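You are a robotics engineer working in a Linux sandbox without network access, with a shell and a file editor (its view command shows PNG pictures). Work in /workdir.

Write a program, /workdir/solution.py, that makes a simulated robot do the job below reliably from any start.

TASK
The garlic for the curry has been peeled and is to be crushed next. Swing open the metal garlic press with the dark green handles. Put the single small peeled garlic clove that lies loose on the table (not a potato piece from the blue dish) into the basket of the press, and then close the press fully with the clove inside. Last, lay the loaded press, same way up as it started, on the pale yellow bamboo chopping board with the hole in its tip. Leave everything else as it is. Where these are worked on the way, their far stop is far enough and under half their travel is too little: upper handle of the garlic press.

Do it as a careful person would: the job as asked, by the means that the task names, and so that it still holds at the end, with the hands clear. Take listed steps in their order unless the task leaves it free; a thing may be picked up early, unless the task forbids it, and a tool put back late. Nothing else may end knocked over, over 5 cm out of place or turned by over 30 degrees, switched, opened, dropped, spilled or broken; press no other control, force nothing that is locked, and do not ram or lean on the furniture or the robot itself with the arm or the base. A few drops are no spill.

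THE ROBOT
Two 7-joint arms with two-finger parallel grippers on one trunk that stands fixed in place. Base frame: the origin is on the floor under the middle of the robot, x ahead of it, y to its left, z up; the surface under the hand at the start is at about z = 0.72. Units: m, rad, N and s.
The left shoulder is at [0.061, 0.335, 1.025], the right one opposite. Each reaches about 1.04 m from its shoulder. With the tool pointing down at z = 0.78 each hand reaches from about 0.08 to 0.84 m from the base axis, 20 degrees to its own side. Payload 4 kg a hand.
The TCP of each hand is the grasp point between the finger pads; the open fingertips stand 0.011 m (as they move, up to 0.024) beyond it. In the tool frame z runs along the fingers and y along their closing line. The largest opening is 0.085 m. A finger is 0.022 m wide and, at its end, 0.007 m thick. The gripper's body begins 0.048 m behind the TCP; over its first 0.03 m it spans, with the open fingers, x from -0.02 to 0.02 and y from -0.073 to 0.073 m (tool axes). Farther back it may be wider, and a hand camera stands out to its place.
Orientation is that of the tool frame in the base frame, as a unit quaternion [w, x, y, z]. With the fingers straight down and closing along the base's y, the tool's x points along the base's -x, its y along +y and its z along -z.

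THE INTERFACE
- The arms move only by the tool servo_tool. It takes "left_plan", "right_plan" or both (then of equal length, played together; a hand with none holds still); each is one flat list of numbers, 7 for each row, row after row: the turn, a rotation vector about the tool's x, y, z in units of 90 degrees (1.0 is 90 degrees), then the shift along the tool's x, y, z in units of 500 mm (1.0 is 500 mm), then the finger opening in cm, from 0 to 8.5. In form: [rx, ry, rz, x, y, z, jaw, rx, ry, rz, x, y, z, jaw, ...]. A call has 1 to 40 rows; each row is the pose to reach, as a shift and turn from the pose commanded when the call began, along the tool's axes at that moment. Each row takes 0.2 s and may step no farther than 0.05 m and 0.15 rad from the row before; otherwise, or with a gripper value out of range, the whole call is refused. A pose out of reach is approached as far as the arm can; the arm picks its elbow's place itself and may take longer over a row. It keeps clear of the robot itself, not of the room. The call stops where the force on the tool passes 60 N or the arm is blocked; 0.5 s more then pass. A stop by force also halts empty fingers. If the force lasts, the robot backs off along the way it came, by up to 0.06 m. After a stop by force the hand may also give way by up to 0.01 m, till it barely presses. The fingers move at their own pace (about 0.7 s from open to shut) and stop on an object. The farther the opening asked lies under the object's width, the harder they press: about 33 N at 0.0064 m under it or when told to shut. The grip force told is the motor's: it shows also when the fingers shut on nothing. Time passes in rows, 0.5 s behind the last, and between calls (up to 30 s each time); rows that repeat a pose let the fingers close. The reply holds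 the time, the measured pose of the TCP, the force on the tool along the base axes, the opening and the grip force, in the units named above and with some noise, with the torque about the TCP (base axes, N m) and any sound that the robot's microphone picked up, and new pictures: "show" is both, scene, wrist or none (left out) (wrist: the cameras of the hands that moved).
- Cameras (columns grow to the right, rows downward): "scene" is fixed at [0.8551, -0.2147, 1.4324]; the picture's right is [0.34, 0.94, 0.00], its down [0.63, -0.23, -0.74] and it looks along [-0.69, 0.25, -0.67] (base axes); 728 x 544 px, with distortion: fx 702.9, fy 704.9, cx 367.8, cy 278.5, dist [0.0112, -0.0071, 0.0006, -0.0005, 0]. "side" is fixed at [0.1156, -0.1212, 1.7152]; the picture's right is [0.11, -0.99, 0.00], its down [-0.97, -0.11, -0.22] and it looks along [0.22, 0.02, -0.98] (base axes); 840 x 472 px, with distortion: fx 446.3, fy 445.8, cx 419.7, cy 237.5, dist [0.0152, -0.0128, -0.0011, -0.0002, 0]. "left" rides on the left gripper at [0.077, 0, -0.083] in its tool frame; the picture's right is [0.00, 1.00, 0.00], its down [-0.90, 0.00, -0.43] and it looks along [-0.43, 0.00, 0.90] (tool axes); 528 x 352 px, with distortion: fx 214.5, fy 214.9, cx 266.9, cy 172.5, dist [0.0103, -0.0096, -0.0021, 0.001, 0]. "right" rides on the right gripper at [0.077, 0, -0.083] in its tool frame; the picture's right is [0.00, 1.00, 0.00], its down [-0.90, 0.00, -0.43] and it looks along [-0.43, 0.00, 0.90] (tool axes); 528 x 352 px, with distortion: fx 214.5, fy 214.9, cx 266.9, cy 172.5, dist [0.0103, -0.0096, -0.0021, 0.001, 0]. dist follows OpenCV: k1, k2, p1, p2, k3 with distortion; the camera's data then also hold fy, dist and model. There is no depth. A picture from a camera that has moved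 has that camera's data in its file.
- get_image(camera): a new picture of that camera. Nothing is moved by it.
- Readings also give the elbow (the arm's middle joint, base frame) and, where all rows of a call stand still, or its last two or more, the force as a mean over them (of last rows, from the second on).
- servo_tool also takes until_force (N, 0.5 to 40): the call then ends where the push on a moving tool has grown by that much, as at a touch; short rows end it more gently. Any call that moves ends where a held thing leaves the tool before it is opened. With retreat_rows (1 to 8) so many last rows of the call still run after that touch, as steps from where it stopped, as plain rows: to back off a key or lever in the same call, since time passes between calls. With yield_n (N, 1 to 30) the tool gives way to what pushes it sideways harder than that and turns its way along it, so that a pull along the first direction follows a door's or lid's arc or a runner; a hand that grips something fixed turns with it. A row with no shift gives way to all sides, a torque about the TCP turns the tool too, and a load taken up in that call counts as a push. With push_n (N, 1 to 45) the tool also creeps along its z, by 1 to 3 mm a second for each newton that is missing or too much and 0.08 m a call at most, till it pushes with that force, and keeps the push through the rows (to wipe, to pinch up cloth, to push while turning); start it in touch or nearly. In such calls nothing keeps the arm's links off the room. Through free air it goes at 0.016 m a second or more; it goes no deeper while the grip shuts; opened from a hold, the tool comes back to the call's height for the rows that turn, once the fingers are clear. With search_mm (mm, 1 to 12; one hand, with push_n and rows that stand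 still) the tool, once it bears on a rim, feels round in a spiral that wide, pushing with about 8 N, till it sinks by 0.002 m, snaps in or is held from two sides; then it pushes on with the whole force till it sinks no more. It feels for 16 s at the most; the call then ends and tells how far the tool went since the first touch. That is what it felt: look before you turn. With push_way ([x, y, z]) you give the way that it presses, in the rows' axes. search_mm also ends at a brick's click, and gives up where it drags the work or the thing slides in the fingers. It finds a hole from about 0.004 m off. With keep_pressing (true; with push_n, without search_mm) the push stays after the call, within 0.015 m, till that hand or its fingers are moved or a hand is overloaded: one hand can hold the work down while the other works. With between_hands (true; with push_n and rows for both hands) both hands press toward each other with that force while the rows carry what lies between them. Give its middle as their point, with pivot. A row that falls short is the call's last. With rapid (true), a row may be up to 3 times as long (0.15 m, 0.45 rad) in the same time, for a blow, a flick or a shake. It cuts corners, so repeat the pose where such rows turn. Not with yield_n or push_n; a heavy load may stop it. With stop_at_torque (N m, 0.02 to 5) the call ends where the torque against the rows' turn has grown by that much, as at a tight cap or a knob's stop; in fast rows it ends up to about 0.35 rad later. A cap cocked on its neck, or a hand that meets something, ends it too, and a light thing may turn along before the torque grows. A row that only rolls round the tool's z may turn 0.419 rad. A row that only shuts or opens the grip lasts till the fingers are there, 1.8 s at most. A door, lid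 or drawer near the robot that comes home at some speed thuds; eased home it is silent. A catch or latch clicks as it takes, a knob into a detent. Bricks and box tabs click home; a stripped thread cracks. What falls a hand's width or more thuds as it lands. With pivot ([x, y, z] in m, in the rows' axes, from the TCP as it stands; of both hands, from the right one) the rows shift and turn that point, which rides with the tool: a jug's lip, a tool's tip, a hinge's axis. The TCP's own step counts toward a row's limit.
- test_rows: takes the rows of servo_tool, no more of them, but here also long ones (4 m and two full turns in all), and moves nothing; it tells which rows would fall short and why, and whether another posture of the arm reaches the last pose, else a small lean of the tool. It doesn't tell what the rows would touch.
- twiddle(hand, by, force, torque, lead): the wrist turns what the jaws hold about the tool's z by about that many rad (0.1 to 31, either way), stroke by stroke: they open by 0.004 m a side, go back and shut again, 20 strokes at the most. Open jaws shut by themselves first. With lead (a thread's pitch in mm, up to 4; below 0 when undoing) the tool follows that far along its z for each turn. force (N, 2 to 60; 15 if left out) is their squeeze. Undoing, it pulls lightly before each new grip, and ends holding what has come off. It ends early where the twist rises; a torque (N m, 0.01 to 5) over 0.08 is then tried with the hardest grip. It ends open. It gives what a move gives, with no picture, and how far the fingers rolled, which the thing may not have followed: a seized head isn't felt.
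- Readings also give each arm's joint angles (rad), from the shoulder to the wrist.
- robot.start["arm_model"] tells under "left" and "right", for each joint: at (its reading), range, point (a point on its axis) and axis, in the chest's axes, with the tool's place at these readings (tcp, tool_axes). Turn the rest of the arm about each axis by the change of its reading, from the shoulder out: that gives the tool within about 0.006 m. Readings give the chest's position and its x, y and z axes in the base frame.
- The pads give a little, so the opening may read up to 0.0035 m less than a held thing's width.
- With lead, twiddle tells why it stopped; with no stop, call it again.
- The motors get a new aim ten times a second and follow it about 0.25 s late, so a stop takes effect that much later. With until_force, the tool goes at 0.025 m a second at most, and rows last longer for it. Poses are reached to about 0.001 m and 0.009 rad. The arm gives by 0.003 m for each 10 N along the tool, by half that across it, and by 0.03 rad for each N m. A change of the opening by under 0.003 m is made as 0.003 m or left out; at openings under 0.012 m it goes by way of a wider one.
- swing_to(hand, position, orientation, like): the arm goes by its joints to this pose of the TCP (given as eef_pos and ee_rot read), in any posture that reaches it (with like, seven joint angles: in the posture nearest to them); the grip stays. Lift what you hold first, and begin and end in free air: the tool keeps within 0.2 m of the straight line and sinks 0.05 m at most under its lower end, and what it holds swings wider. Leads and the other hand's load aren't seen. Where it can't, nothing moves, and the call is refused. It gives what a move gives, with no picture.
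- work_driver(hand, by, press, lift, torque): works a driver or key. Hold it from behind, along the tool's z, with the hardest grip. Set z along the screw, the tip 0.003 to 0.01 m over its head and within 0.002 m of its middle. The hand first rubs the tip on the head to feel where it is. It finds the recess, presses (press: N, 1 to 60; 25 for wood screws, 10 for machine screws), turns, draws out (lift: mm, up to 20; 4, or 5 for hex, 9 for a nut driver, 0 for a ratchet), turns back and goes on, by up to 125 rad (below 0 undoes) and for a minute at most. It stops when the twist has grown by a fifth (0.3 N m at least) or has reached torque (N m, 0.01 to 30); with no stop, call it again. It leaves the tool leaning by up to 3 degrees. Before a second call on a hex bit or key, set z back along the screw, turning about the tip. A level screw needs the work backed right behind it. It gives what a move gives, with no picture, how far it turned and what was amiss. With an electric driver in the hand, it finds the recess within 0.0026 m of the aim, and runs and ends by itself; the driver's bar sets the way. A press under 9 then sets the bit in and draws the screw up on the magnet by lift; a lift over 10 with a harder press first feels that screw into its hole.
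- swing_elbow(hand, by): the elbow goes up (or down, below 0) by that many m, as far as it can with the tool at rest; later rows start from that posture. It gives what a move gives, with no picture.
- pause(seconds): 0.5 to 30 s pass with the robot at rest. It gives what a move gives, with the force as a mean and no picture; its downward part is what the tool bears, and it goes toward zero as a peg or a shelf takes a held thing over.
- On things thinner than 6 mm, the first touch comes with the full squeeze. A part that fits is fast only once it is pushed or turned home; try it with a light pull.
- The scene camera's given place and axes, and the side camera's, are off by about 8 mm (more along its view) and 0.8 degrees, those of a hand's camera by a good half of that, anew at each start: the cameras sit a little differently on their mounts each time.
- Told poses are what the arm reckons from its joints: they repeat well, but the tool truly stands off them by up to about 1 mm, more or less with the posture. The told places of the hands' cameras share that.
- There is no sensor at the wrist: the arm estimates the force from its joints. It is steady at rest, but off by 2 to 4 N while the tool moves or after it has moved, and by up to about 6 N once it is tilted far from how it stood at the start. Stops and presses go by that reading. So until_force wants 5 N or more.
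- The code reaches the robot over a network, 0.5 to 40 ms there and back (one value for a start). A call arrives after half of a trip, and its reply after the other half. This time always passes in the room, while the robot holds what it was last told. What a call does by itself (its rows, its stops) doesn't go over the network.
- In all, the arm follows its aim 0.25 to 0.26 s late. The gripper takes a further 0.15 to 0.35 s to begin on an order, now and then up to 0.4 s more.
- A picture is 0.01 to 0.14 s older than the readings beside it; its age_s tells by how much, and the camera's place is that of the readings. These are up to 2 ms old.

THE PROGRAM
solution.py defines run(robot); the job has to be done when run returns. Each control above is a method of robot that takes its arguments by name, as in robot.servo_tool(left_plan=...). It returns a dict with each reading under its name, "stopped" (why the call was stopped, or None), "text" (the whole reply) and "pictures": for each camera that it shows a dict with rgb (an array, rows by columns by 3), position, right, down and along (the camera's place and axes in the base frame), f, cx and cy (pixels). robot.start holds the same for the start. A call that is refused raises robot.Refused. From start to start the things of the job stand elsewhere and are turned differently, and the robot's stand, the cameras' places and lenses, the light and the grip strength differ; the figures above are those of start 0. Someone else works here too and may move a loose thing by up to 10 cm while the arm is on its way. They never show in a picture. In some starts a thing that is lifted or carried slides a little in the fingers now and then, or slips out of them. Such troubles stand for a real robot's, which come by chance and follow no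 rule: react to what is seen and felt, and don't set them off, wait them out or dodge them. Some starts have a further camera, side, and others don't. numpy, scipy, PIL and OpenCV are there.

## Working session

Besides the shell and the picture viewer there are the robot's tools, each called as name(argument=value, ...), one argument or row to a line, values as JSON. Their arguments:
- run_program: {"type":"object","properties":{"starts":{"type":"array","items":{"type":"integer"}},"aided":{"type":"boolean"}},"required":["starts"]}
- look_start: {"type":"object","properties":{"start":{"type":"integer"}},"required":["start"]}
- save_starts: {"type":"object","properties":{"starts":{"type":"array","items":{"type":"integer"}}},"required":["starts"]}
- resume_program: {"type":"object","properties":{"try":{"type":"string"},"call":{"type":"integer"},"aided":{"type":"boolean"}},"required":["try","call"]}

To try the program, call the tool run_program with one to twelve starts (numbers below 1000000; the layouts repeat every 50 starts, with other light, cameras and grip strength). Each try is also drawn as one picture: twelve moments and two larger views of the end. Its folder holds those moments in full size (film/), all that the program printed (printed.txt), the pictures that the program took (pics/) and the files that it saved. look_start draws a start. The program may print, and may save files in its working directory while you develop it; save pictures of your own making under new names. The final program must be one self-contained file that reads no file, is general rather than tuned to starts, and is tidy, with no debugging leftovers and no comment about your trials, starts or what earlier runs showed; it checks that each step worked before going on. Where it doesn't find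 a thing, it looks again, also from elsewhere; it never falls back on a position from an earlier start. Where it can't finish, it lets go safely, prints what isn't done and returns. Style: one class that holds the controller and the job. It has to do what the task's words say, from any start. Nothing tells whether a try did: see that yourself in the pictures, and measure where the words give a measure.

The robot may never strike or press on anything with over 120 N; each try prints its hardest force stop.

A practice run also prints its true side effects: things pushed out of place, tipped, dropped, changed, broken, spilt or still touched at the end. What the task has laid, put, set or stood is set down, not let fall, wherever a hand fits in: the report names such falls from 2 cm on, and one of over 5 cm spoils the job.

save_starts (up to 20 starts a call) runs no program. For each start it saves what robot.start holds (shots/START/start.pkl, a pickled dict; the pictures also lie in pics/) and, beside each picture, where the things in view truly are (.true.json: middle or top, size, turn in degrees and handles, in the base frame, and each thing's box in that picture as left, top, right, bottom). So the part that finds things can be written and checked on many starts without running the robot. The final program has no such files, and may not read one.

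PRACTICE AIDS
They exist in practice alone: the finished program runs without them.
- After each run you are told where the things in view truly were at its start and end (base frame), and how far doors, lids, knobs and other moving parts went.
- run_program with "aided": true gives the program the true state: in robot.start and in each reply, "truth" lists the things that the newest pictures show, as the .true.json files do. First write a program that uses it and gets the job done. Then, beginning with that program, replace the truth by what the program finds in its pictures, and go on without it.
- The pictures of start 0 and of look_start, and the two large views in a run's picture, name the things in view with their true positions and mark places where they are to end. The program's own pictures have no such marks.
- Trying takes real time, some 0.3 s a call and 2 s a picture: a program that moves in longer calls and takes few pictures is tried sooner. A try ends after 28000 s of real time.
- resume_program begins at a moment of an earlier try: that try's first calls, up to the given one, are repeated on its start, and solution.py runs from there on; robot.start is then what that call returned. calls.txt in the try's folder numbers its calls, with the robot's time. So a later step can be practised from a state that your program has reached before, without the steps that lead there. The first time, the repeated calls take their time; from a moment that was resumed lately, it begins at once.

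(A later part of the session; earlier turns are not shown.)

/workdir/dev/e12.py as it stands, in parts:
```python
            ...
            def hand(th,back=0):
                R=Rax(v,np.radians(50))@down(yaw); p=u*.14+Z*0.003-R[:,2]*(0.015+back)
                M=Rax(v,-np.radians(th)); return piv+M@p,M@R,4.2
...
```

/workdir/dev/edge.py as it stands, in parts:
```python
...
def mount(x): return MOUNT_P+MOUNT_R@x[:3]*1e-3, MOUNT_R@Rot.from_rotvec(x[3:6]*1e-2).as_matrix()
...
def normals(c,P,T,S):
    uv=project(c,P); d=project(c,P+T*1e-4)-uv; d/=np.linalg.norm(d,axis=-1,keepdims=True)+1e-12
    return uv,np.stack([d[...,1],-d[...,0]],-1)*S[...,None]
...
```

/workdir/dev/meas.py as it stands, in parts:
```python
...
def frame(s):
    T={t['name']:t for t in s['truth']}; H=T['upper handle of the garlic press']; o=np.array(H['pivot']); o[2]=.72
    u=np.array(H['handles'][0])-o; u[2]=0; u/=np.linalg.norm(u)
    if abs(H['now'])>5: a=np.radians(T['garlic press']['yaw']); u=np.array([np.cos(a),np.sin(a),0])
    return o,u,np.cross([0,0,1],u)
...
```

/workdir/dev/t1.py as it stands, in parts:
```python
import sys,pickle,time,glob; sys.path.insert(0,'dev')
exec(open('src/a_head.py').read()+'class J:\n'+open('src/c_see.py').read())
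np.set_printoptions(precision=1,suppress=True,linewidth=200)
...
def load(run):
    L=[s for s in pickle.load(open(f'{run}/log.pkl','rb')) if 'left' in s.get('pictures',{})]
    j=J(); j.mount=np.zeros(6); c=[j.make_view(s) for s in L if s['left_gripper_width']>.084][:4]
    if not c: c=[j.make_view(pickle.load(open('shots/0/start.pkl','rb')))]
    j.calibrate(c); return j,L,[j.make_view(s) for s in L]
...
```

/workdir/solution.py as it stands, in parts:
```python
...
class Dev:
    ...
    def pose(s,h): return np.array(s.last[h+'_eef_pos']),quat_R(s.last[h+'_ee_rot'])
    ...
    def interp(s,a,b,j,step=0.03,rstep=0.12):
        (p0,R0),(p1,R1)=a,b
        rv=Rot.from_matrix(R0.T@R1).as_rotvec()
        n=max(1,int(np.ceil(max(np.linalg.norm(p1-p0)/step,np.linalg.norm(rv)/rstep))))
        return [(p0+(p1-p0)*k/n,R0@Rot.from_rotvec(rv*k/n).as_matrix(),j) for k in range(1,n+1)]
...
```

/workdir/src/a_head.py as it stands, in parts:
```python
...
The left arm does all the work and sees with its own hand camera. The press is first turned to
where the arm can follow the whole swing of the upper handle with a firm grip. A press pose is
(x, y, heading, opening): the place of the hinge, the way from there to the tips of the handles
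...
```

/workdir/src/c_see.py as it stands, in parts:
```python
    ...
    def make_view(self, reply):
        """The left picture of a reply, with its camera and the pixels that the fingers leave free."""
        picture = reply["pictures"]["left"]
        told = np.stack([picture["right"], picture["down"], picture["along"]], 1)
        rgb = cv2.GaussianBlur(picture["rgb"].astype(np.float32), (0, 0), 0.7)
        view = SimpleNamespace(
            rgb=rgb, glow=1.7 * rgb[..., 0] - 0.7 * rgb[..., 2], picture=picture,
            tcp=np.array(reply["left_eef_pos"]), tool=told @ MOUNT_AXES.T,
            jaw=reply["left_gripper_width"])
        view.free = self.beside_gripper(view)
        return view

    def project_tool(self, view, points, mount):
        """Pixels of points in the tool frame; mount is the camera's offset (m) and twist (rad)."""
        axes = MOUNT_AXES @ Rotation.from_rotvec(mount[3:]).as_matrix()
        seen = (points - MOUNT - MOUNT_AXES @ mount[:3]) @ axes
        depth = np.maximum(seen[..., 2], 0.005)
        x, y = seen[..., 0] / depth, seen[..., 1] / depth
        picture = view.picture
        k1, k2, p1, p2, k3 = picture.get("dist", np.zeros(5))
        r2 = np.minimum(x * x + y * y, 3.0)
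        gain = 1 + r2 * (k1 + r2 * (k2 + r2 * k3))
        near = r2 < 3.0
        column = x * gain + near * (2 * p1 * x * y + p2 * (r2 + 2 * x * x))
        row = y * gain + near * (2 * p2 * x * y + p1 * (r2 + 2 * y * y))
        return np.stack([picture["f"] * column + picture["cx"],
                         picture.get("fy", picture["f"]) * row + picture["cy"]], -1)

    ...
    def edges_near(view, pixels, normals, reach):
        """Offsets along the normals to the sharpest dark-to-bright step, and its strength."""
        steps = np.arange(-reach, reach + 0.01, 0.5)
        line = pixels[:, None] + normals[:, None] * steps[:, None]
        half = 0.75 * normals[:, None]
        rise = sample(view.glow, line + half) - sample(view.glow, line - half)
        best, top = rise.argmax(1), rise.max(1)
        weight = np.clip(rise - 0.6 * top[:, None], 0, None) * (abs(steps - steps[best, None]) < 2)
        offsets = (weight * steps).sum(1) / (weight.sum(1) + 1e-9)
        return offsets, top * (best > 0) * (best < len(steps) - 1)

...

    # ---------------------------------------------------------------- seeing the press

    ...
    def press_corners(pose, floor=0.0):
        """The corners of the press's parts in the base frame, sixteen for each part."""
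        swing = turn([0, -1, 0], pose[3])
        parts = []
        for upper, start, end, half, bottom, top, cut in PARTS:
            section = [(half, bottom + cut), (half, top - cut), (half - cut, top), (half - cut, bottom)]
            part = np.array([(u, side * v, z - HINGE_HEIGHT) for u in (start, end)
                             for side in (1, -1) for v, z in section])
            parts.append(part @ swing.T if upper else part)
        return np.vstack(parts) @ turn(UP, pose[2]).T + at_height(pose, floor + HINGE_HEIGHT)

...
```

```bash
cd /workdir; mkdir -p old; mv src/a_head.py src/c_see.py old/; sed -i "s#src/a_head#old/a_head#; s#src/c_see#old/c_see#" dev/t1.py
cat > src/a.py <<'E'
"""Open a garlic press, load it with a clove, close it and lay it on the chopping board.

The left arm does all the work and sees with its own hand camera. The press is first laid where
the arm can follow the whole swing of the upper handle with a firm grip. After each step the
program looks at the result and picks the next step from what it sees.

Heights are counted from the table top. A hand pose is (x, y, height, yaw, lean), a press pose is
(x, y, heading, opening) at its hinge, and the clove and the board each have (x, y, heading).
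"""
from functools import partial
from itertools import product
from types import SimpleNamespace

import cv2
import numpy as np
from scipy import ndimage
from scipy.spatial.transform import Rotation

# The robot. The hand camera's mount is in the tool frame; its axes are right, down and along.
TABLE = 0.72
LEFT_SHOULDER = np.array([0.061, 0.335])
RIGHT_PARKED = np.array([0.33, -0.52, 0.40, 0.0, 0.0])
YAW_MIDDLE, YAW_PLAY = 2.25, 2.45
MOUNT = np.array([0.0768, 0.0, -0.0827])
MOUNT_AXES = np.array([[0.0, -0.9026, -0.4305], [1.0, 0.0, 0.0], [0.0, -0.4305, 0.9026]])
JAW_READY = 0.034
TRAVEL_HEIGHT = 0.24
TOUCH_FORCE = 9.0
VIEWPOINTS = np.array([[0.42, -0.08, 0.28, 0.0, 0.0], [0.33, -0.06, 0.28, 3.1, 0.0],
                       [0.33, 0.18, 0.28, 3.1, 0.0], [0.52, 0.20, 0.26, 1.6, 0.0],
                       [0.50, -0.05, 0.26, 1.6, 0.0], [0.32, -0.20, 0.26, 1.6, 0.0],
                       [0.30, 0.02, 0.26, 0.0, 0.0], [0.30, 0.30, 0.26, 0.0, 0.0]])

# The press. Its parts are (on the upper handle, from, to, half width, bottom, top, chamfer).
PARTS = [(True, 0.0875, 0.179, 0.011, 0.026, 0.038, 0.002),
         (False, 0.0875, 0.179, 0.011, 0.001, 0.013, 0.002),
         (True, -0.0055, 0.0875, 0.0085, 0.027, 0.034, 0.001),
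         (False, 0.049, 0.0875, 0.0085, 0.004, 0.010, 0.001),
         (False, 0.006, 0.049, 0.016, 0.002, 0.026, 0.0005)]
HINGE_HEIGHT = 0.030
PRESS_LENGTH = 0.179
SLEEVE_LENGTH = 0.0915
BASKET = 0.028
RIM_HEIGHT = 0.026
SHUT, AJAR, WIDE_OPEN = np.radians([5, 22, 125])
CARRY_GRIP = 0.102
HANDLE_GRIP = 0.14
HANDLE_LEAN = np.radians(50)

# The board is a round body that runs out into a tip; its radii go round from the tip.
BOARD_RADII = 0.001 * np.array([108, 104, 95, 89, 86, 84, 84, 84, 85, 85, 86, 87, 88, 88, 88, 87, 87, 86,
                                85, 85, 85, 85, 85, 85, 85, 85, 86, 86, 86, 86, 87, 88, 90, 92, 97, 105])
BOARD_HEIGHT = 0.010
BOARD_HOLE = 0.0905

# The part of the table that is mapped, and the heights at which free room is mapped.
MAP_CORNER = np.array([0.10, -0.45])
MAP_SIZE = np.array([0.72, 0.96])
CELL = 0.003
LEVEL = 0.01
LEVELS = 12


def way(yaw):
    return np.stack([np.cos(yaw), np.sin(yaw)], -1)


def wrap(angle, period=2 * np.pi):
    return (angle + period / 2) % period - period / 2


def columns(*values):
    return np.stack(np.broadcast_arrays(*values), -1).astype(float)


def along(thing, distance):
    """The place at that distance from a thing's origin, along its heading."""
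    return thing[..., :2] + np.asarray(distance)[..., None] * way(thing[..., 2])


def at_height(place, height):
    return columns(place[..., 0], place[..., 1], TABLE + height)


def hand_pose(place, height, yaw, lean=0.0):
    return columns(place[..., 0], place[..., 1], height, YAW_MIDDLE + wrap(yaw - YAW_MIDDLE), lean)


def raised(pose, height):
    return np.r_[pose[:2], height, pose[3:]]


def yaw_is_usable(pose):
    return abs(pose[..., 3] - YAW_MIDDLE) < YAW_PLAY


def tool_axes(pose):
    """Fingers down, leant about their closing line; the camera is on the side away from the yaw."""
    return Rotation.from_euler("ZY", pose[..., 3:]).as_matrix() @ np.diag([-1.0, 1.0, -1.0])


def finger_reach(opening):
    """How far the fingertips stand beyond the TCP; they run on links, so it varies."""
    def link(width):
        return np.sqrt(0.05715 ** 2 - (width / 2 - 0.0053) ** 2)
    return 0.011 + link(opening) - link(0.085)


def hand_bulk(opening):
    """The underside of the hand as discs (x, y, z, radius) in the tool frame."""
    side = [(0.005, opening / 2 + 0.001, 0.024, 0.008), (-0.005, opening / 2 + 0.001, 0.024, 0.008),
            (0.0, opening / 2 + 0.016, -0.015, 0.014), (0.0, 0.048, -0.048, 0.02)]
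    middle = [(0.0, 0.0, -0.048, 0.037), (0.08, 0.0, -0.075, 0.022), (0.045, 0.0, -0.075, 0.025),
              (-0.035, 0.0, -0.075, 0.022), (0.03, 0.0, -0.13, 0.055), (0.0, 0.0, -0.13, 0.055)]
    return np.vstack([side, np.array(side) * [1, -1, 1, 1], middle])


def sample(image, pixels):
    return ndimage.map_coordinates(image, [pixels[..., 1], pixels[..., 0]], order=1, mode="nearest")


def disc(diameter):
    return cv2.getStructuringElement(cv2.MORPH_ELLIPSE, (diameter, diameter))


def cover(mask, pixels, value):
    hull = cv2.convexHull(np.round(np.clip(pixels, -4000, 4000)).astype(np.int32))
    cv2.fillConvexPoly(mask, hull, value)


def blobs(mask, smallest):
    labels, _ = ndimage.label(mask)
    return [labels == label for label in np.flatnonzero(np.bincount(labels.ravel()) >= smallest) if label]


def extent(blob, corner, cell):
    """Middle, heading, length and width of a blob in a picture that is laid onto the table."""
    places = corner + np.argwhere(blob) * cell
    axes = np.linalg.eigh(np.cov(places.T))[1][:, ::-1]
    low, high = (places @ axes).min(0), (places @ axes).max(0)
    return axes @ (low + high) / 2, np.arctan2(axes[1, 0], axes[0, 0]), *(high - low + cell)


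class GarlicPressJob:
    def __init__(self, robot):
        self.robot = robot
        self.reply = robot.start
        self.jaw = 0.085
        self.resting_height = None
        self.mount = np.zeros(6)
        self.room = self.table_margin = None
        self.press = self.clove = self.board = None
        self.loaded = False
        self.closing_force = 18.0

E
cat > src/b.py <<'E'
    # ------------------------------------------------------------------ moving

    def measured(self, side="left"):
        w, x, y, z = self.reply[side + "_ee_rot"]
        return np.array(self.reply[side + "_eef_pos"]), Rotation.from_quat([x, y, z, w]).as_matrix()

    def where(self, side="left"):
        place, axes = self.measured(side)
        yaw = np.arctan2(-axes[0, 1], axes[1, 1])
        return hand_pose(place, place[2] - TABLE, yaw, np.arctan2(-axes[:2, 2] @ way(yaw), -axes[2, 2]))

    @staticmethod
    def path(poses, step, twist=0.13):
        between = []
        for start, end in zip(poses, poses[1:]):
            change = end - start
            count = max(np.linalg.norm(change[:3]) / step, np.linalg.norm(change[3:]) / twist, 1)
            between.extend(np.linspace(start, end, int(np.ceil(count)) + 1)[1:])
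        return np.array(between)

    def rows(self, poses, side="left"):
        place, axes = self.measured(side)
        turns = Rotation.from_matrix(axes.T @ tool_axes(poses)).as_rotvec() / (np.pi / 2)
        shifts = (at_height(poses, poses[:, 2]) - place) @ axes / 0.5
        return np.c_[turns, shifts, np.full(len(poses), 100 * self.jaw)].ravel().tolist()

    def move(self, *goals, step=0.03, touch=None, side="left"):
        """Move through the poses. With touch (N), tell whether a touch ended the move early."""
        poses = self.path([self.where(side), *goals], step)
        for start in range(0, len(poses), 39):
            part = poses[start:start + 39]
            order = {side + "_plan": self.rows(np.vstack([part, part[-1]]), side)}
            self.reply = self.robot.servo_tool(**order, **({"until_force": touch} if touch else {}))
            if self.reply["stopped"] and touch:
                return True
            if self.reply["stopped"]:
                raise RuntimeError(f"the arm stopped: {self.reply['stopped']}")
            if np.linalg.norm(self.where(side)[:3] - part[-1, :3]) > 0.015:
                raise RuntimeError("the arm fell short of its aim")
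        return False

    def way_to(self, goal):
        """Poses that lead the empty hand to the goal, over everything unless it is close by."""
        here = self.where()
        if np.linalg.norm(goal[:2] - here[:2]) < 0.02 and abs(goal[3:] - here[3:]).max() < 0.25:
            return [goal]
        return [np.r_[pose[:2], max(pose[2], TRAVEL_HEIGHT), pose[3], 0] for pose in (here, goal)] + [goal]

    def grip(self, opening):
        self.jaw = opening
        self.reply = self.robot.servo_tool(left_plan=[0.0] * 6 + [100 * opening])

    def holds(self):
        return self.reply["left_gripper_width"] > self.jaw + 0.002

    def grasp(self, hold, name, narrowest, widest):
        """Bring the open fingers round a thing and close them on it."""
        if self.move(hold, step=0.008, touch=TOUCH_FORCE):
            raise RuntimeError(f"the fingers met something on their way to {name}")
        self.grip(narrowest - 0.005)
        if not narrowest < self.reply["left_gripper_width"] < widest:
            raise RuntimeError(f"the fingers did not close on {name}")

    def set_down(self, hold, opening):
        self.move(hold, step=0.005, touch=TOUCH_FORCE)
        self.grip(opening)
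        self.resting_height = None

    def back_off(self, distance):
        here = self.where()
        self.move(here - distance * np.r_[tool_axes(here)[:, 2], 0, 0], step=0.015)

    def let_go(self):
        """Put down what is carried, open the fingers and lift the hand clear."""
        if self.resting_height is not None and self.holds():
            self.move(raised(self.where(), self.resting_height), step=0.005, touch=TOUCH_FORCE)
        self.resting_height = None
        self.grip(max(self.jaw, JAW_READY, min(self.reply["left_gripper_width"] + 0.008, 0.085)))
        if self.where()[2] < TRAVEL_HEIGHT - 0.02:
            self.back_off(0.04)
            here = self.where()
            self.move(np.r_[here[:2], TRAVEL_HEIGHT, here[3], 0])

E
cat > src/c.py <<'E'
    # ------------------------------------------------------------------ the camera

    def look(self, vantage=None):
        if vantage is not None:
            self.move(*self.way_to(vantage))
        return self.make_view(self.robot.get_image(camera="left"))

    def make_view(self, reply):
        """The left picture with its camera, the colour measures in use and what the hand leaves free."""
        picture = reply["pictures"]["left"]
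        tool = np.stack([picture["right"], picture["down"], picture["along"]], 1) @ MOUNT_AXES.T
        smooth = cv2.GaussianBlur(picture["rgb"].astype(np.float32), (0, 0), 0.7)
        red, green, blue = cv2.split(smooth)
        redness = (red - green) / (red + green + 20)
        greenness = (2 * green - red - blue) / (red + green + blue + 30)
        view = SimpleNamespace(
            picture=picture, tool=tool, tcp=np.array(reply["left_eef_pos"]),
            jaw=reply["left_gripper_width"], red=red, green=green, redness=redness,
            glow=1.7 * red - 0.7 * blue, yellow=np.minimum(red, green) - blue,
            sleeve=np.clip(greenness / 0.04, 0, 1) * np.clip((0.02 - redness) / 0.03, 0, 1))
        view.free = self.beside_gripper(view)
        return view

    @staticmethod
    def project_tool(view, points, mount):
        """Pixels of points in the tool frame; mount is the camera's offset (m) and twist (rad)."""
        axes = MOUNT_AXES @ Rotation.from_rotvec(mount[3:6]).as_matrix()
        seen = (points - MOUNT - MOUNT_AXES @ mount[:3]) @ axes
        depth = np.maximum(seen[..., 2], 0.005)
        x, y = seen[..., 0] / depth, seen[..., 1] / depth
        picture = view.picture
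        k1, k2, p1, p2, k3 = picture.get("dist", np.zeros(5))
        r2 = np.minimum(x * x + y * y, 3.0)
        gain = 1 + r2 * (k1 + r2 * (k2 + r2 * k3))
        near = r2 < 3.0
        column = x * gain + near * (2 * p1 * x * y + p2 * (r2 + 2 * x * x))
        row = y * gain + near * (2 * p2 * x * y + p1 * (r2 + 2 * y * y))
        return np.stack([picture["f"] * column + picture["cx"],
                         picture.get("fy", picture["f"]) * row + picture["cy"]], -1)

    def project(self, view, points, mount=None):
        return self.project_tool(view, (points - view.tcp) @ view.tool, self.mount if mount is None else mount)

    def beside_gripper(self, view):
        inner, tip = view.jaw / 2, finger_reach(view.jaw)
        finger = [(0.012, inner + y, tip + z) for y in (-0.001, 0.009) for z in (0.001, -0.04)]
        links = [(0.014, inner - 0.001, tip - 0.034), (0.014, inner + 0.03, tip - 0.036),
                 (0.02, inner - 0.002, tip - 0.04), (0.02, 0.003, -0.055), (0.014, 0.075, -0.065)]
        free = np.ones(view.red.shape, np.uint8)
        for part, side in product((np.array(finger), np.array(links)), (1, -1)):
            corners = np.vstack([part * [1, side, 1], part * [-1, side, 1]])
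            cover(free, self.project_tool(view, corners, self.mount), 0)
        return cv2.erode(free, np.ones((5, 5), np.uint8), borderValue=0).astype(np.float32)

    def shade(self, view, parts):
        """The pixels that convex parts cover, with a small margin."""
        mask = np.zeros(view.red.shape, np.uint8)
        for pixels in self.project(view, parts):
            cover(mask, pixels, 1)
        return cv2.dilate(mask, disc(7)) > 0

    def from_above(self, view, images, height, corner=MAP_CORNER, size=MAP_SIZE, cell=CELL):
        """Pictures laid onto a level plane, indexed [x, y], and last the cells that they really show."""
        x, y = (corner[k] + cell * np.arange(round(size[k] / cell)) for k in (0, 1))
        pixels = self.project(view, columns(x[:, None], y, TABLE + height)).astype(np.float32)
        *laid, free = (cv2.remap(image, pixels, None, cv2.INTER_LINEAR) for image in (*images, view.free))
        return *laid, free > 0.99

    # ------------------------------------------------------------------ fitting outlines

    @staticmethod
    def silhouette(view, pixels):
        """Points on the visible outline of convex parts: (corner, next corner, share, outward normal).

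        The end of a sleeve counts as outline against the bar that comes out of it.
        """
        size = pixels.shape[1]
        hulls = [size * index + cv2.convexHull(part.astype(np.float32), returnPoints=False)[:, 0]
                 for index, part in enumerate(pixels)]
        first, second = np.concatenate(hulls), np.concatenate([np.roll(hull, -1) for hull in hulls])
        pixels = pixels.reshape(-1, 2)
        sides = pixels[second] - pixels[first]
        lengths = np.hypot(*sides.T) + 1e-9
        outward = sides[:, ::-1] * [1, -1] / lengths[:, None]
        counts = np.minimum(lengths // 3, 80).astype(int)
        edge = np.repeat(np.arange(len(first)), counts)
        share = np.concatenate([(np.arange(count) + 0.5) / max(count, 1) for count in counts])[:, None]
        points = pixels[first[edge]] + sides[edge] * share
        keep = sample(view.free, points) > 0.99
        owner = first // size
        outside = (((points + 2 * outward[edge])[:, None] - pixels[first]) * outward).sum(2)
        for part in range(len(hulls)):
            sleeve_end = (owner[edge] < 2) & (part == owner[edge] + 2)
            keep &= (outside[:, owner == part] >= 0).any(1) | sleeve_end
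        return first[edge][keep], second[edge][keep], share[keep], outward[edge][keep]

    @staticmethod
    def outline_points(pixels, outline):
        first, second, share, _ = outline
        pixels = pixels.reshape(-1, 2)
        return pixels[first] * (1 - share) + pixels[second] * share

    @staticmethod
    def edges_near(image, points, normals, reach):
        """Offsets along the normals to the sharpest dark-to-bright step, and its strength."""
        steps = np.arange(-reach, reach + 0.01, 0.5)
        line = points[:, None] + normals[:, None] * steps[:, None]
        half = 0.75 * normals[:, None]
        rise = sample(image, line + half) - sample(image, line - half)
        best, top = rise.argmax(1), rise.max(1)
        weight = np.clip(rise - 0.6 * top[:, None], 0, None) * (abs(steps - steps[best, None]) < 2)
        offsets = (weight * steps).sum(1) / (weight.sum(1) + 1e-9)
        return offsets, top * (best > 0) * (best < len(steps) - 1)

    def snap(self, models, guess, spread, reaches):
        """Move parameters until the outlines of models lie on the edges in their pictures.

        A model is a picture, a function from the parameters to the pixels of its corners, and one
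        from these pixels to its outline. spread is how far each parameter may be from the guess.
        """
        values, stiffness = np.array(guess, float), 1 / np.square(spread)
        for reach in reaches:
            slopes, gaps, weights = [], [], []
            for image, corners, outline_of in models:
                outline = outline_of(corners(values))
                points, *nudged = (self.outline_points(corners(values + nudge), outline)
                                   for nudge in 1e-5 * np.eye(len(values) + 1, len(values), -1))
                offsets, strength = self.edges_near(image, points, outline[3], reach)
                slopes.append(((np.array(nudged) - points) * outline[3]).sum(2).T / 1e-5)
                gaps.append(offsets)
                weights.append(np.clip(strength / 40, 0, 1) ** 2)
            slopes, gaps, weights = np.vstack(slopes), np.concatenate(gaps), np.concatenate(weights)
            change = np.zeros(len(values))
            for _ in range(6):
                trust = weights / (1 + np.square((gaps - slopes @ change) / (0.25 * reach)))
                change = np.linalg.solve(slopes.T @ (slopes * trust[:, None]) + np.diag(stiffness),
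                                         slopes.T @ (trust * gaps) + stiffness * (guess - values))
            values += change
        return values

    def edge_match(self, model, values):
        """Share of a model's outline that its picture bears out; a short outline counts less."""
        image, corners, outline_of = model
        outline = outline_of(corners(values))
        offsets, strength = self.edges_near(image, self.outline_points(corners(values), outline), outline[3], 3)
        return (np.clip(strength / 30, 0, 1) * (abs(offsets) < 1.8)).sum() / (len(offsets) + 25)

    def finger_model(self, view):
        """Edges of the wide open fingers; the parameters are the camera's mount."""
        inner, outer, tip = 0.0423, 0.0502, finger_reach(0.085)
        ends = np.array([(0.0105, outer - 0.001, tip), (0.0105, inner + 0.002, tip),
                         (0.007, inner, tip + 0.0005), (-0.007, inner, tip + 0.0005),
                         (-0.0092, inner, tip - 0.006), (-0.0092, inner, tip - 0.032),
                         (0.0105, outer, tip - 0.008), (0.0105, outer, tip - 0.001)])
        ends = np.vstack([ends, (ends * [1, -1, 1])[::-1]])
        first = np.repeat(np.arange(0, len(ends), 2), 10)
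        share = np.tile(np.linspace(0, 1, 10), len(ends) // 2)[:, None]
        pixels = self.project_tool(view, ends, np.zeros(6))
        sides = pixels[first + 1] - pixels[first]
        outline = first, first + 1, share, sides[:, ::-1] * [-1, 1] / np.hypot(*sides.T)[:, None]
        return view.glow, partial(self.project_tool, view, ends), lambda pixels: outline

    def calibrate_by_fingers(self, views):
        """Find where the camera really sits on the hand."""
        models = [self.finger_model(view) for view in views]
        _, corners, outline_of = models[0]
        outline = outline_of(None)
        shifts = np.mgrid[-10:11, -10:11, -18:19:2, :1, :1, :1].reshape(6, -1).T * 0.001
        points = np.array([self.outline_points(corners(shift), outline) for shift in shifts])
        contrast = sum(np.clip(sample(view.glow, points + 2 * outline[3])
                               - sample(view.glow, points - 2 * outline[3]), -20, 60).mean(1) for view in views)
        self.mount = self.snap(models, shifts[contrast.argmax()], [0.003] * 3 + [0.002] * 3, (3, 2, 2))
        for view in views:
            view.free = self.beside_gripper(view)

    def calibrate_by_board(self, views):
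        """Find how the camera is twisted: the board has to lie at one place in all the views."""
        def corners(view, values):
            return self.project(view, self.board_parts(values[6:]), values)

        models = [self.finger_model(view) for view in views]
        models += [(-view.green, partial(corners, view), partial(self.silhouette, view)) for view in views]
        spread = [0.003] * 3 + [0.005] * 3 + [0.01, 0.01, 0.1]
        values = self.snap(models, np.r_[self.mount, self.board], spread, (4, 3, 2, 2))
        self.mount, self.board = values[:6], values[6:]

    # ------------------------------------------------------------------ seeing the press

    def floor_under(self, press):
        middle = along(press, PRESS_LENGTH / 2)
        on_board = self.board is not None and np.linalg.norm(middle - self.board[:2]) < BOARD_RADII.min()
        return BOARD_HEIGHT * on_board

    @staticmethod
    def press_parts(press, floor):
        """The corners of the press's parts in the base frame, sixteen for each part."""
        lower, upper = Rotation.from_euler("ZY", [[press[2], 0], [press[2], -press[3]]]).as_matrix()
        parts = []
        for swings, start, end, half, bottom, top, cut in PARTS:
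            section = [(half, bottom + cut), (half, top - cut), (half - cut, top), (half - cut, bottom)]
            corners = [(u, side * v, z - HINGE_HEIGHT) for u in (start, end) for side in (1, -1) for v, z in section]
            parts.append(np.array(corners) @ (upper if swings else lower).T)
        return np.array(parts) + at_height(press, floor + HINGE_HEIGHT)

    def press_colours(self, view, press, floor):
        """How well green sleeves and grey metal show where they should."""
        tops = self.press_parts(press, floor)[:, 2::4].reshape(-1, 2, 2, 3).mean(2)
        share = np.linspace(0.06, 0.94, 12)[:, None]
        pixels = self.project(view, tops[:, :1] * (1 - share) + tops[:, 1:] * share)
        shown, green = sample(view.free, pixels) > 0.99, sample(view.sleeve, pixels)
        grey = np.clip((0.3 - sample(view.redness, pixels)) / 0.15, 0, 1) * (1 - 0.7 * green)
        sleeves, bars = ([0], [2]) if press[3] < np.pi / 3 else ([0, 1], [3])
        return min((green * shown)[sleeves].sum() / (shown[sleeves].sum() + 0.5),
                   ((grey * shown)[bars].sum() + 0.6) / (shown[bars].sum() + 1))

    def fit_press(self, view, guess):
        floor = self.floor_under(guess)
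        model = (view.glow, lambda press: self.project(view, self.press_parts(press, floor)),
                 partial(self.silhouette, view))
        swings = SHUT < guess[3] < WIDE_OPEN
        press = self.snap([model], guess, [0.02, 0.02, 0.2, 0.2 if swings else 1e-4], (8, 5, 3, 2))
        press[3] = np.clip(press[3], 0, WIDE_OPEN) if swings else guess[3]
        return self.edge_match(model, press) * self.press_colours(view, press, floor) - 0.04 * swings, press

    def press_guesses(self, view):
        """Poses that would explain the green patches in a view."""
        for opening, height, slant in ((0, 0.032, 1), (AJAR, 0.08, np.cos(AJAR)), (WIDE_OPEN, 0.008, 1)):
            sleeve, shown = self.from_above(view, [view.sleeve], height)
            patches = sorted(blobs(ndimage.binary_opening((sleeve > 0.5) & shown), 40), key=np.sum)
            for middle, axis, length, _ in (extent(patch, MAP_CORNER, CELL) for patch in patches[-2:]):
                hidden = abs(SLEEVE_LENGTH - length) / 2
                for heading, slide in product((axis, axis + np.pi), (hidden, -hidden) if hidden > 0.005 else (0,)):
                    to_hinge = slant * (PRESS_LENGTH - SLEEVE_LENGTH / 2) + slide
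                    yield np.r_[middle - to_hinge * way(heading), heading, opening]

    def see_press(self, views):
        fits = [(PRESS_MATCH, None)]
        for view in views:
            known = [] if self.press is None else [np.r_[self.press[:3], opening] for opening in
                                                   (0, 0.7 * AJAR, 1.4 * AJAR, WIDE_OPEN)]
            fits += [self.fit_press(view, guess) for guess in (*known, *self.press_guesses(view))]
        return max(fits, key=lambda fit: fit[0])[1]

    def basket_is_filled(self, view):
        """Whether a smooth pale lump hides the sieve in the middle of the basket."""
        return True

    # ------------------------------------------------------------------ seeing the board and the clove

    @staticmethod
    def board_parts(board):
        angles = board[2] + np.linspace(0, 2 * np.pi, len(BOARD_RADII), endpoint=False)
        rim = board[:2] + BOARD_RADII[:, None] * way(angles)
        return np.vstack([at_height(rim, BOARD_HEIGHT), at_height(rim, 0.4 * BOARD_HEIGHT)])[None]

    def board_guesses(self, view):
        """Poses where a pale patch has the board's shape."""
        red, green, yellow, shown = self.from_above(view, [view.red, view.green, view.yellow], BOARD_HEIGHT)
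        pale = np.clip((green - 0.5 * red) / 50, 0, 1) * (0.6 + 0.4 * np.clip(yellow / 25, 0, 1))
        evidence = ((pale - 0.5) * shown).astype(np.float32)
        x, y = np.mgrid[-42:43, -42:43] * CELL
        headings = np.linspace(0, 2 * np.pi, len(BOARD_RADII), endpoint=False)
        scores = []
        for heading in headings:
            beyond = np.hypot(x, y) - np.interp(np.arctan2(y, x) - heading, headings, BOARD_RADII, period=2 * np.pi)
            hole = np.hypot(x - BOARD_HOLE * np.cos(heading), y - BOARD_HOLE * np.sin(heading)) < 0.005
            shape = (beyond < 0.015) * np.where(beyond < 0, 0.3 + 0.7 * (beyond > -0.015), -1) - 6 * hole
            scores.append(cv2.filter2D(evidence, -1, shape, borderType=cv2.BORDER_CONSTANT))
        best = np.max(scores, 0)
        peaks = np.argwhere(best == ndimage.maximum_filter(best, 25))
        for i, j in sorted(peaks, key=lambda peak: best[tuple(peak)])[-2:]:
            yield np.r_[MAP_CORNER + CELL * np.array([i, j]), headings[np.argmax([s[i, j] for s in scores])]]

    def fit_board(self, view, guess):
        model = -view.green, lambda board: self.project(view, self.board_parts(board)), partial(self.silhouette, view)
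        board = self.snap([model], guess, [0.02, 0.02, 0.2], (10, 6, 4, 3))
        around = np.vstack([[0, 0], 0.012 * way(np.arange(6) * np.pi / 3)])
        pixels = self.project(view, at_height(along(board, BOARD_HOLE) + around, BOARD_HEIGHT))
        green = sample(view.green, pixels)
        hole = green[0] < 0.85 * np.median(green[1:]) if sample(view.free, pixels[:1])[0] > 0.99 else 0.7
        return self.edge_match(model, board) * (0.4 + 0.6 * hole), board

    def see_board(self, views):
        fits = [(BOARD_MATCH, None)]
        for view in views:
            known = [] if self.board is None else [self.board]
            fits += [self.fit_board(view, guess) for guess in (*known, *self.board_guesses(view))]
        return max(fits, key=lambda fit: fit[0])[1]

    def cloves_in(self, view):
        """Pale lumps of a clove's size with bare table round them, each with how sure that is."""
        cell = CELL / 2
        free = 1 - self.shade(view, self.press_parts(self.press, self.floor_under(self.press))).astype(np.float32)
        redness, green, free, shown = self.from_above(view, [view.redness, view.green, free], 0.0055, cell=cell)
        shown &= free > 0.5
        table = cv2.morphologyEx(redness * shown, cv2.MORPH_CLOSE, disc(19))
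        for blob in blobs((redness < 0.55 * table) & (table > 0.12) & shown, 50):
            middle, heading, length, width = extent(blob, MAP_CORNER, cell)
            if not (0.016 < length < 0.038 and 0.008 < width < 0.024):
                continue
            distance = cv2.distanceTransform((~blob).astype(np.uint8), cv2.DIST_L2, 3)
            ring = (distance > 2) & (distance < 5)
            inside = np.median(redness[blob])
            bare = (redness[ring & shown] > inside + 0.1).sum() / ((ring & shown).sum() + 1)
            whole = shown[(distance > 0) & (distance < 2)].mean()
            if bare > 0.7 and inside < 0.15 and np.median(green[blob]) > np.median(green[ring & shown]):
                fits = np.exp(-np.square((length - 0.027) / 0.009) - np.square((width - 0.015) / 0.007))
                yield fits * bare ** 4 * whole ** 4, np.r_[middle, heading]

    def see_clove(self, views):
        """The lump that the views agree on most, as the surest of them shows it."""
        lumps = [lump for view in views for lump in self.cloves_in(view)]
        votes = [(sum(sure for sure, other in lumps if np.linalg.norm(other[:2] - clove[:2]) < 0.008), own, clove)
                 for own, clove in lumps]
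        return max([(CLOVE_MATCH, 0, None)] + votes, key=lambda vote: vote[:2])[2]

    def search(self, see, name, views):
        """What see finds in the views; failing that, it looks again from other places."""
        found = see(views)
        for viewpoint in VIEWPOINTS[::-1]:
            if found is None:
                views.append(self.look(viewpoint))
                found = see(views[-1:])
        if found is None:
            raise RuntimeError(f"{name} is nowhere to be seen")
        return found

E
cat > src/d.py <<'E'
    # ------------------------------------------------------------------ free room

    def map_table(self, views):
        """Map the table's extent and, level by level, the distance to the things that stay put.

        A point is free if some view shows the red table, or a thing of the job, right through it.
        """
        lump = at_height(self.clove[:2] + 0.02 * way(np.arange(8) * np.pi / 4), 0.0055)[None]
        job_things = self.press_parts(self.press, 0), self.board_parts(self.board), lump
        free, plain = False, False
        for view in views:
            bare = np.sum([0 * view.red] + blobs(ndimage.binary_opening(view.redness > 0.2, disc(5)), 600), 0) > 0
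            through = np.any([bare] + [self.shade(view, parts) for parts in job_things], 0).astype(np.float32)
            laid = [self.from_above(view, [through], level * LEVEL) for level in range(LEVELS)]
            free = free | np.array([(seen > 0.5) & shown for seen, shown in laid])
            shades = np.log(cv2.GaussianBlur(view.red, (0, 0), 1.0) + 20)
            grain = np.hypot(*np.gradient(shades)).astype(np.float32)
            grain, redness, shown = self.from_above(view, [grain, view.redness], 0)
            plain = plain | ndimage.binary_opening((grain < 0.01) & (redness > 0.2) & shown, disc(5))
        table = np.zeros(plain.shape, np.uint8)
        cover(table, np.argwhere(max(blobs(plain, 1), key=np.sum))[:, ::-1], 1)
        self.table_margin = CELL * ndimage.distance_transform_edt(np.pad(table, 1))[1:-1, 1:-1]
        taken = [ndimage.binary_opening(~level & (table > 0)) for level in free]
        self.room = [CELL * (ndimage.distance_transform_edt(~level) - ndimage.distance_transform_edt(level))
                     if level.any() else np.ones(level.shape) for level in taken]
        self.room = np.array(self.room + [np.ones(table.shape)])

    def cells(self, points):
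        cells = np.round((points[..., :2] - MAP_CORNER) / CELL).astype(int)
        return tuple(np.moveaxis(np.clip(cells, 0, np.array(self.table_margin.shape) - 1), -1, 0))

    def gap_to_things(self, points):
        """Level distance from points (x, y, height) to the board and all that stays put."""
        levels = np.clip((points[..., 2] - 0.004) // LEVEL, 0, LEVELS).astype(int)
        gaps = self.room[(levels, *self.cells(points))]
        for distance, radius in ((0, 0.088), (0.07, 0.039)):
            to_board = np.linalg.norm(points[..., :2] - along(self.board, distance), axis=-1) - radius
            gaps = np.where(points[..., 2] < BOARD_HEIGHT + 0.004, np.minimum(gaps, to_board), gaps)
        return gaps

    @staticmethod
    def gap_to_open_press(points, press):
        """Level distance from points to the parts of the open press that reach up to them."""
        offsets = points[..., :2] - press[..., None, :2]
        forward, aside = (np.sum(offsets * way(press[..., None, 2] + turn), -1) for turn in (0, np.pi / 2))
        height = points[..., 2] - 0.006
        front = np.select([height < 0.013, height < HINGE_HEIGHT + 0.006], [PRESS_LENGTH - 0.01, 0.04],
                          (height - HINGE_HEIGHT) / np.tan(WIDE_OPEN) + 0.012 * (height < 0.08))
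        gaps = np.hypot(forward - np.clip(forward, PRESS_LENGTH * np.cos(WIDE_OPEN), front), aside) - 0.016
        return np.where(height < HINGE_HEIGHT + PRESS_LENGTH * np.sin(WIDE_OPEN), gaps, 1.0)

    @staticmethod
    def clearance(poses, bulk, gap_to):
        """For each hand pose, the least gap that the discs of its bulk leave."""
        points = np.einsum("nij,kj->nki", tool_axes(poses), bulk[:, :3]) + poses[:, None, :3]
        points[..., 2] -= abs(np.sin(poses[:, None, 4])) * bulk[:, 3]
        return (gap_to(points) - bulk[:, 3]).min(1)

    def carry(self, goal, load, lowest, open_press=None):
        """Take what is held to above the goal, as low as the things on the way allow."""
        here, bulk = self.where(), np.vstack([hand_bulk(self.jaw), load])
        vias = [here[:2], goal[:2]] + [(here[:2] + goal[:2]) / 2 + 0.04 * np.array(offset)
                                       for offset in product(range(-3, 4), repeat=2)]
        best = np.inf, None
        for lift, via, shares in product((lowest, 0.033, 0.046, 0.065, 0.09, 0.19), vias, ((0, 1), (0, 0), (1, 1), (0.5, 0.5))):
            height = self.resting_height + max(lift, lowest)
            turning = [np.r_[via, height, here[3] + share * (goal[3] - here[3]), 0] for share in shares]
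            route = [raised(here, height), *turning, raised(goal, height)]
            cost = height + 0.03 * (np.linalg.norm(via - here[:2]) + np.linalg.norm(via - goal[:2]))
            if cost < best[0]:
                poses = self.path([route[0], *route], 0.015, 0.15)
                gaps = self.clearance(poses, bulk, self.gap_to_things)
                if open_press is not None:
                    gaps = np.minimum(gaps, self.clearance(poses, bulk, partial(self.gap_to_open_press, press=open_press)))
                wanted = min(0.012, gaps[0], gaps[-1])
                off_table = np.clip(min(0.03, *self.table_margin[self.cells(poses[[0, -1]])])
                                    - self.table_margin[self.cells(poses)].min(), 0, None)
                cost += 20 * max(wanted - gaps.min(), 0) + 20 * max(-gaps.min(), 0) + 5 * off_table
                best = min(best, (cost, route), key=lambda option: option[0])
        self.move(*best[1], step=0.018)
        if not self.holds():
            raise RuntimeError("what was carried has left the fingers")

    # ------------------------------------------------------------------ where the hand takes hold

    @staticmethod
    def handle_hold(press, opening, back=0.0):
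        """The hand holding the upper handle by its sides at that opening, or drawn back from there."""
        lean, depth = HANDLE_LEAN - opening, 0.015 + back
        forward = HANDLE_GRIP * np.cos(opening) - 0.003 * np.sin(opening) + depth * np.sin(lean)
        height = HANDLE_GRIP * np.sin(opening) + 0.003 * np.cos(opening) + depth * np.cos(lean)
        return hand_pose(along(press, forward), HINGE_HEIGHT + height + 0.001 * np.sin(opening), press[..., 2], lean)

    def carrying_hold(self, press, flip):
        height = self.floor_under(press) + 0.003 + finger_reach(0.022)
        return hand_pose(along(press, CARRY_GRIP), height, press[2] + flip)

    def carrying_plan(self, places, flips):
        """The way round to grip the press, and which of the places to take it to."""
        def effort(plan):
            flip, place = plan
            ends = np.array([self.carrying_hold(press, flip) for press in (self.press, place)])
            turns = abs(ends[1, 3] - ends[0, 3]) + 0.15 * abs(ends[0, 3] - self.where()[3])
            return turns + 0.7 * (flip == 0) + 10 * np.sum(~yaw_is_usable(ends))
        return min(product(flips, places), key=effort)

    def clove_holds(self):
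        """Hand poses round the clove, and how much each is frowned on for its twist and tight room."""
        twists = np.radians([0, 15, -15, 30, -30] * 2)
        yaws = self.clove[2] + twists + np.repeat([0, np.pi], 5)
        holds = hand_pose(self.clove, 0.0025 + finger_reach(0.014), yaws)
        tight = np.clip(0.006 - self.clearance(holds, hand_bulk(JAW_READY), self.gap_to_things), 0, None)
        return holds, 0.02 * abs(twists) + tight + ~yaw_is_usable(holds)

    def cramping(self, holds, presses):
        """How far the open press, at each of its poses, comes too near the hand at each hold."""
        return np.array([np.clip(0.015 - self.clearance(hold[None], hand_bulk(JAW_READY),
                                                        partial(self.gap_to_open_press, press=presses)), 0, None)
                         for hold in holds])

    # ------------------------------------------------------------------ where the press is worked

    def awkwardness(self, presses):
        """How badly each pose of the press suits the work, in metres of room that it lacks."""
        base = along(presses[:, None], np.linspace(0, PRESS_LENGTH, 10))
        lacks = [2 * (0.035 - self.table_margin[self.cells(base)].min(1)),
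                 0.032 - self.gap_to_things(columns(base[..., 0], base[..., 1], 0)).min(1)]
        for opening, back in product((0, WIDE_OPEN), (0, 0.04)):
            holds = self.handle_hold(presses, opening, back)
            lacks.append(0.5 * (0.01 - self.clearance(holds, hand_bulk(JAW_READY), self.gap_to_things)))
        if not self.loaded:
            holds, frowns = self.clove_holds()
            lacks.append((frowns[:, None] + 2 * self.cramping(holds, presses)).min(0) - frowns.min())
            lacks.append(0.05 - np.linalg.norm(base - self.clove[:2], axis=-1).min(1))
        wrist = along(presses, 0.42)
        lacks.append(0.3 * (np.linalg.norm(wrist - LEFT_SHOULDER, axis=1) - 0.68))
        lacks.append(0.3 * (0.16 - np.linalg.norm(wrist - LEFT_SHOULDER * [1, -1], axis=1)))
        lacks.append(0.015 * abs(wrap(presses[:, 2] - np.radians(248))))
        return np.clip(lacks, 0, None).sum(0)

    def can_swing(self, press):
        arc = [self.handle_hold(press, opening) for opening in np.linspace(0, WIDE_OPEN, 8)]
        first, last = (self.handle_hold(press, opening, 0.04) for opening in (0, WIDE_OPEN))
        poses = self.path([self.where(), *self.way_to(first), *arc, last], 0.25, 0.8)
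        return yaw_is_usable(first) and "left hand would fall short" not in self.robot.test_rows(left_plan=self.rows(poses))

    def work_place(self):
        """The best pose for working the press; None if it lies well enough as it is."""
        grid = np.mgrid[0.24:0.66:0.01, -0.04:0.3:0.01, 230:271:5, :1].reshape(4, -1).T * [1, 1, np.pi / 180, 0]
        grid[:, 3] = self.press[3]
        costs = self.awkwardness(grid) + 0.01 * np.linalg.norm(grid[:, :2] - self.press[:2], axis=1)
        staying = self.awkwardness(self.press[None])[0] - 0.012
        for _ in range(25):
            if staying < costs.min():
                if self.can_swing(self.press):
                    return None
                staying = np.inf
            place = grid[costs.argmin()]
            if all(self.can_swing(place + [0, 0, turn, 0]) for turn in (-0.04, 0.04)):
                return place
            costs[(np.linalg.norm(grid[:, :2] - place[:2], axis=1) < 0.025) & (grid[:, 2] == place[2])] = np.inf
        raise RuntimeError("there is no place where the arm can work the press")

E
cat > src/e.py <<'E'
    # ------------------------------------------------------------------ checking

    @staticmethod
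    def has_moved(before, now, length):
        ends = np.array([0, length])
        return np.linalg.norm(along(before, ends) - along(now, ends), axis=1).max() > 0.008

    def press_is_as_thought(self, view):
        before, self.press = self.press, self.search(self.see_press, "the press", [view])
        return not self.has_moved(before, self.press, PRESS_LENGTH) and abs(self.press[3] - before[3]) < 2 * SHUT

    def clove_is_as_thought(self, view):
        before = self.clove
        self.clove = self.search(self.see_clove, "the clove", [view])
        self.clove[2] = before[2] + wrap(self.clove[2] - before[2], np.pi)
        return not self.has_moved(before, self.clove, 0.015)

    def board_beside_press(self, view, press, floor):
        view.free[self.shade(view, self.press_parts(press, floor))] = 0
        return self.see_board([view])

    def check_basket(self):
        """Look at the press from over its lower handle; if it is open, see whether it is loaded."""
        for _ in range(4):
            view = self.look(hand_pose(along(self.press, 0.07), 0.13, self.press[2] + np.pi))
            if self.press_is_as_thought(view):
                self.loaded = self.basket_is_filled(view) if self.press[3] == WIDE_OPEN else self.loaded
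                return
        raise RuntimeError("the press does not lie still")

    def lies_on_board(self):
        off_middle = np.linalg.norm(along(self.press, PRESS_LENGTH / 2) - self.board[:2])
        return off_middle < 0.025

    # ------------------------------------------------------------------ the steps

    def survey(self):
        self.move(RIGHT_PARKED, side="right")
        self.jaw = 0.085
        views = [self.make_view(self.robot.start)] + [self.look(viewpoint) for viewpoint in VIEWPOINTS[:3]]
        self.calibrate_by_fingers(views)
        self.board = self.search(self.see_board, "the board", views)
        self.calibrate_by_board(views)
        self.press = self.search(self.see_press, "the press", views)
        self.clove = self.search(self.see_clove, "the clove", views)
        self.map_table(views)
        self.jaw = JAW_READY

    def pick_up_press(self, places):
        """Grip the press from above; give the way round it is gripped, or None if it has moved."""
        flip, _ = self.carrying_plan(places, (np.pi, 0))
        for height in (0.16, 0.095):
            if not self.press_is_as_thought(self.look(raised(self.carrying_hold(self.press, flip), height))):
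                return None
        hold = self.carrying_hold(self.press, flip)
        self.move(raised(hold, 0.075))
        self.grasp(hold, "the press", 0.017, 0.027)
        self.resting_height = hold[2] - self.floor_under(self.press)
        return flip

    def carry_press(self, place, flip):
        lengths = np.linspace(0.005, PRESS_LENGTH - 0.008, 9)
        load = columns((lengths - CARRY_GRIP) * -np.cos(flip), 0, self.resting_height, np.where(lengths < 0.06, 0.018, 0.013))
        self.carry(self.carrying_hold(place, flip), load, 0.02)
        self.press = place

    def put_down_press(self, flip):
        hold = self.carrying_hold(self.press, flip)
        self.set_down(hold, JAW_READY)
        self.back_off(0.05)
        view = self.look(raised(hold, 0.16))
        self.press_is_as_thought(view)
        return view

    def lies_ready(self):
        """Whether the press can be worked where it lies; if not, it is laid elsewhere."""
        place = self.work_place()
        if place is None:
            return True
        flip = self.pick_up_press([place])
        if flip is not None:
            self.carry_press(place, flip)
            self.put_down_press(flip)
        return False

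    def take_handle(self):
        if not self.press_is_as_thought(self.look(self.handle_hold(self.press, self.press[3], 0.04))):
            return False
        self.grasp(self.handle_hold(self.press, self.press[3]), "the upper handle", 0.017, 0.027)
        return True

    def swing_handle(self, start, end, pace=0.06, touch=None):
        openings = np.linspace(start, end, int(abs(end - start) / pace) + 2)[1:]
        return self.move(*[self.handle_hold(self.press, opening) for opening in openings], touch=touch)

    def leave_handle(self):
        self.grip(JAW_READY)
        self.back_off(0.045)

    def open_press(self):
        if self.lies_ready() and self.take_handle():
            self.swing_handle(self.press[3], WIDE_OPEN - 0.035)
            self.press[3] = WIDE_OPEN
            self.leave_handle()
            self.check_basket()

    def load_clove(self):
        if not self.lies_ready():
            return
        holds, frowns = self.clove_holds()
        to_basket = hand_pose(self.press, 0, self.press[2] + np.pi)[3]
        choice = np.argmin(frowns + 2 * self.cramping(holds, self.press[None])[:, 0] + 0.001 * abs(holds[:, 3] - to_basket))
        for height in (0.15, 0.075):
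            if not self.clove_is_as_thought(self.look(raised(self.clove_holds()[0][choice], height))):
                return
        hold = self.clove_holds()[0][choice]
        self.move(raised(hold, 0.05))
        self.grasp(hold, "the clove", 0.0115, 0.02)
        self.resting_height = hold[2]
        for distance in (0.09, BASKET):
            self.carry(hand_pose(along(self.press, distance), 0, self.press[2] + np.pi),
                       [(0, 0, hold[2], 0.014)], 0.04, self.press)
            if not self.press_is_as_thought(self.look()):
                raise RuntimeError("the press has moved")
        drop = hand_pose(along(self.press, BASKET), RIM_HEIGHT + 0.0015 + finger_reach(0.014), self.press[2] + np.pi)
        self.move(raised(drop, drop[2] + 0.01))
        self.set_down(drop, 0.022)
        self.move(hand_pose(along(self.press, 0.06), drop[2] + 0.04, drop[3]), step=0.015)
        self.jaw = JAW_READY
        self.check_basket()

    def close_press(self):
        if not (self.lies_ready() and self.take_handle()):
            return
        pressing_from = min(self.press[3], np.radians(40))
        self.swing_handle(self.press[3], pressing_from)
        if self.swing_handle(pressing_from, np.radians(8), pace=0.02, touch=self.closing_force):
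            self.closing_force = min(self.closing_force + 5, 35)
        self.leave_handle()
        self.robot.pause(seconds=1.5)
        self.press[3] = 0
        self.press_is_as_thought(self.look())

    def board_places(self):
        return [np.r_[along(self.board, 0.004) - PRESS_LENGTH / 2 * way(heading), heading, 0]
                for heading in self.board[2] + np.array([0, np.pi])]

    def lay_on_board(self):
        over_board = hand_pose(self.board, TRAVEL_HEIGHT, self.press[2] + np.pi)
        self.board = self.search(self.see_board, "the board", [self.look(over_board)])
        flip = self.pick_up_press(self.board_places())
        if flip is None:
            return
        origin = self.press
        for _ in range(4):
            self.carry_press(self.carrying_plan(self.board_places(), [flip])[1], flip)
            board = self.board_beside_press(self.look(), self.press, self.where()[2] - self.resting_height)
            if board is None:
                break
            before, self.board = self.board, board
            if not self.has_moved(before, board, 0.05):
                view = self.put_down_press(flip)
                board = self.board_beside_press(view, self.press, BOARD_HEIGHT)
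                self.board = board if board is not None else self.search(self.see_board, "the board", [])
                return
        self.carry_press(origin, flip)
        self.put_down_press(flip)

    def next_step(self):
        """What is to be done now, and its name; None once the job is done."""
        if self.room is None:
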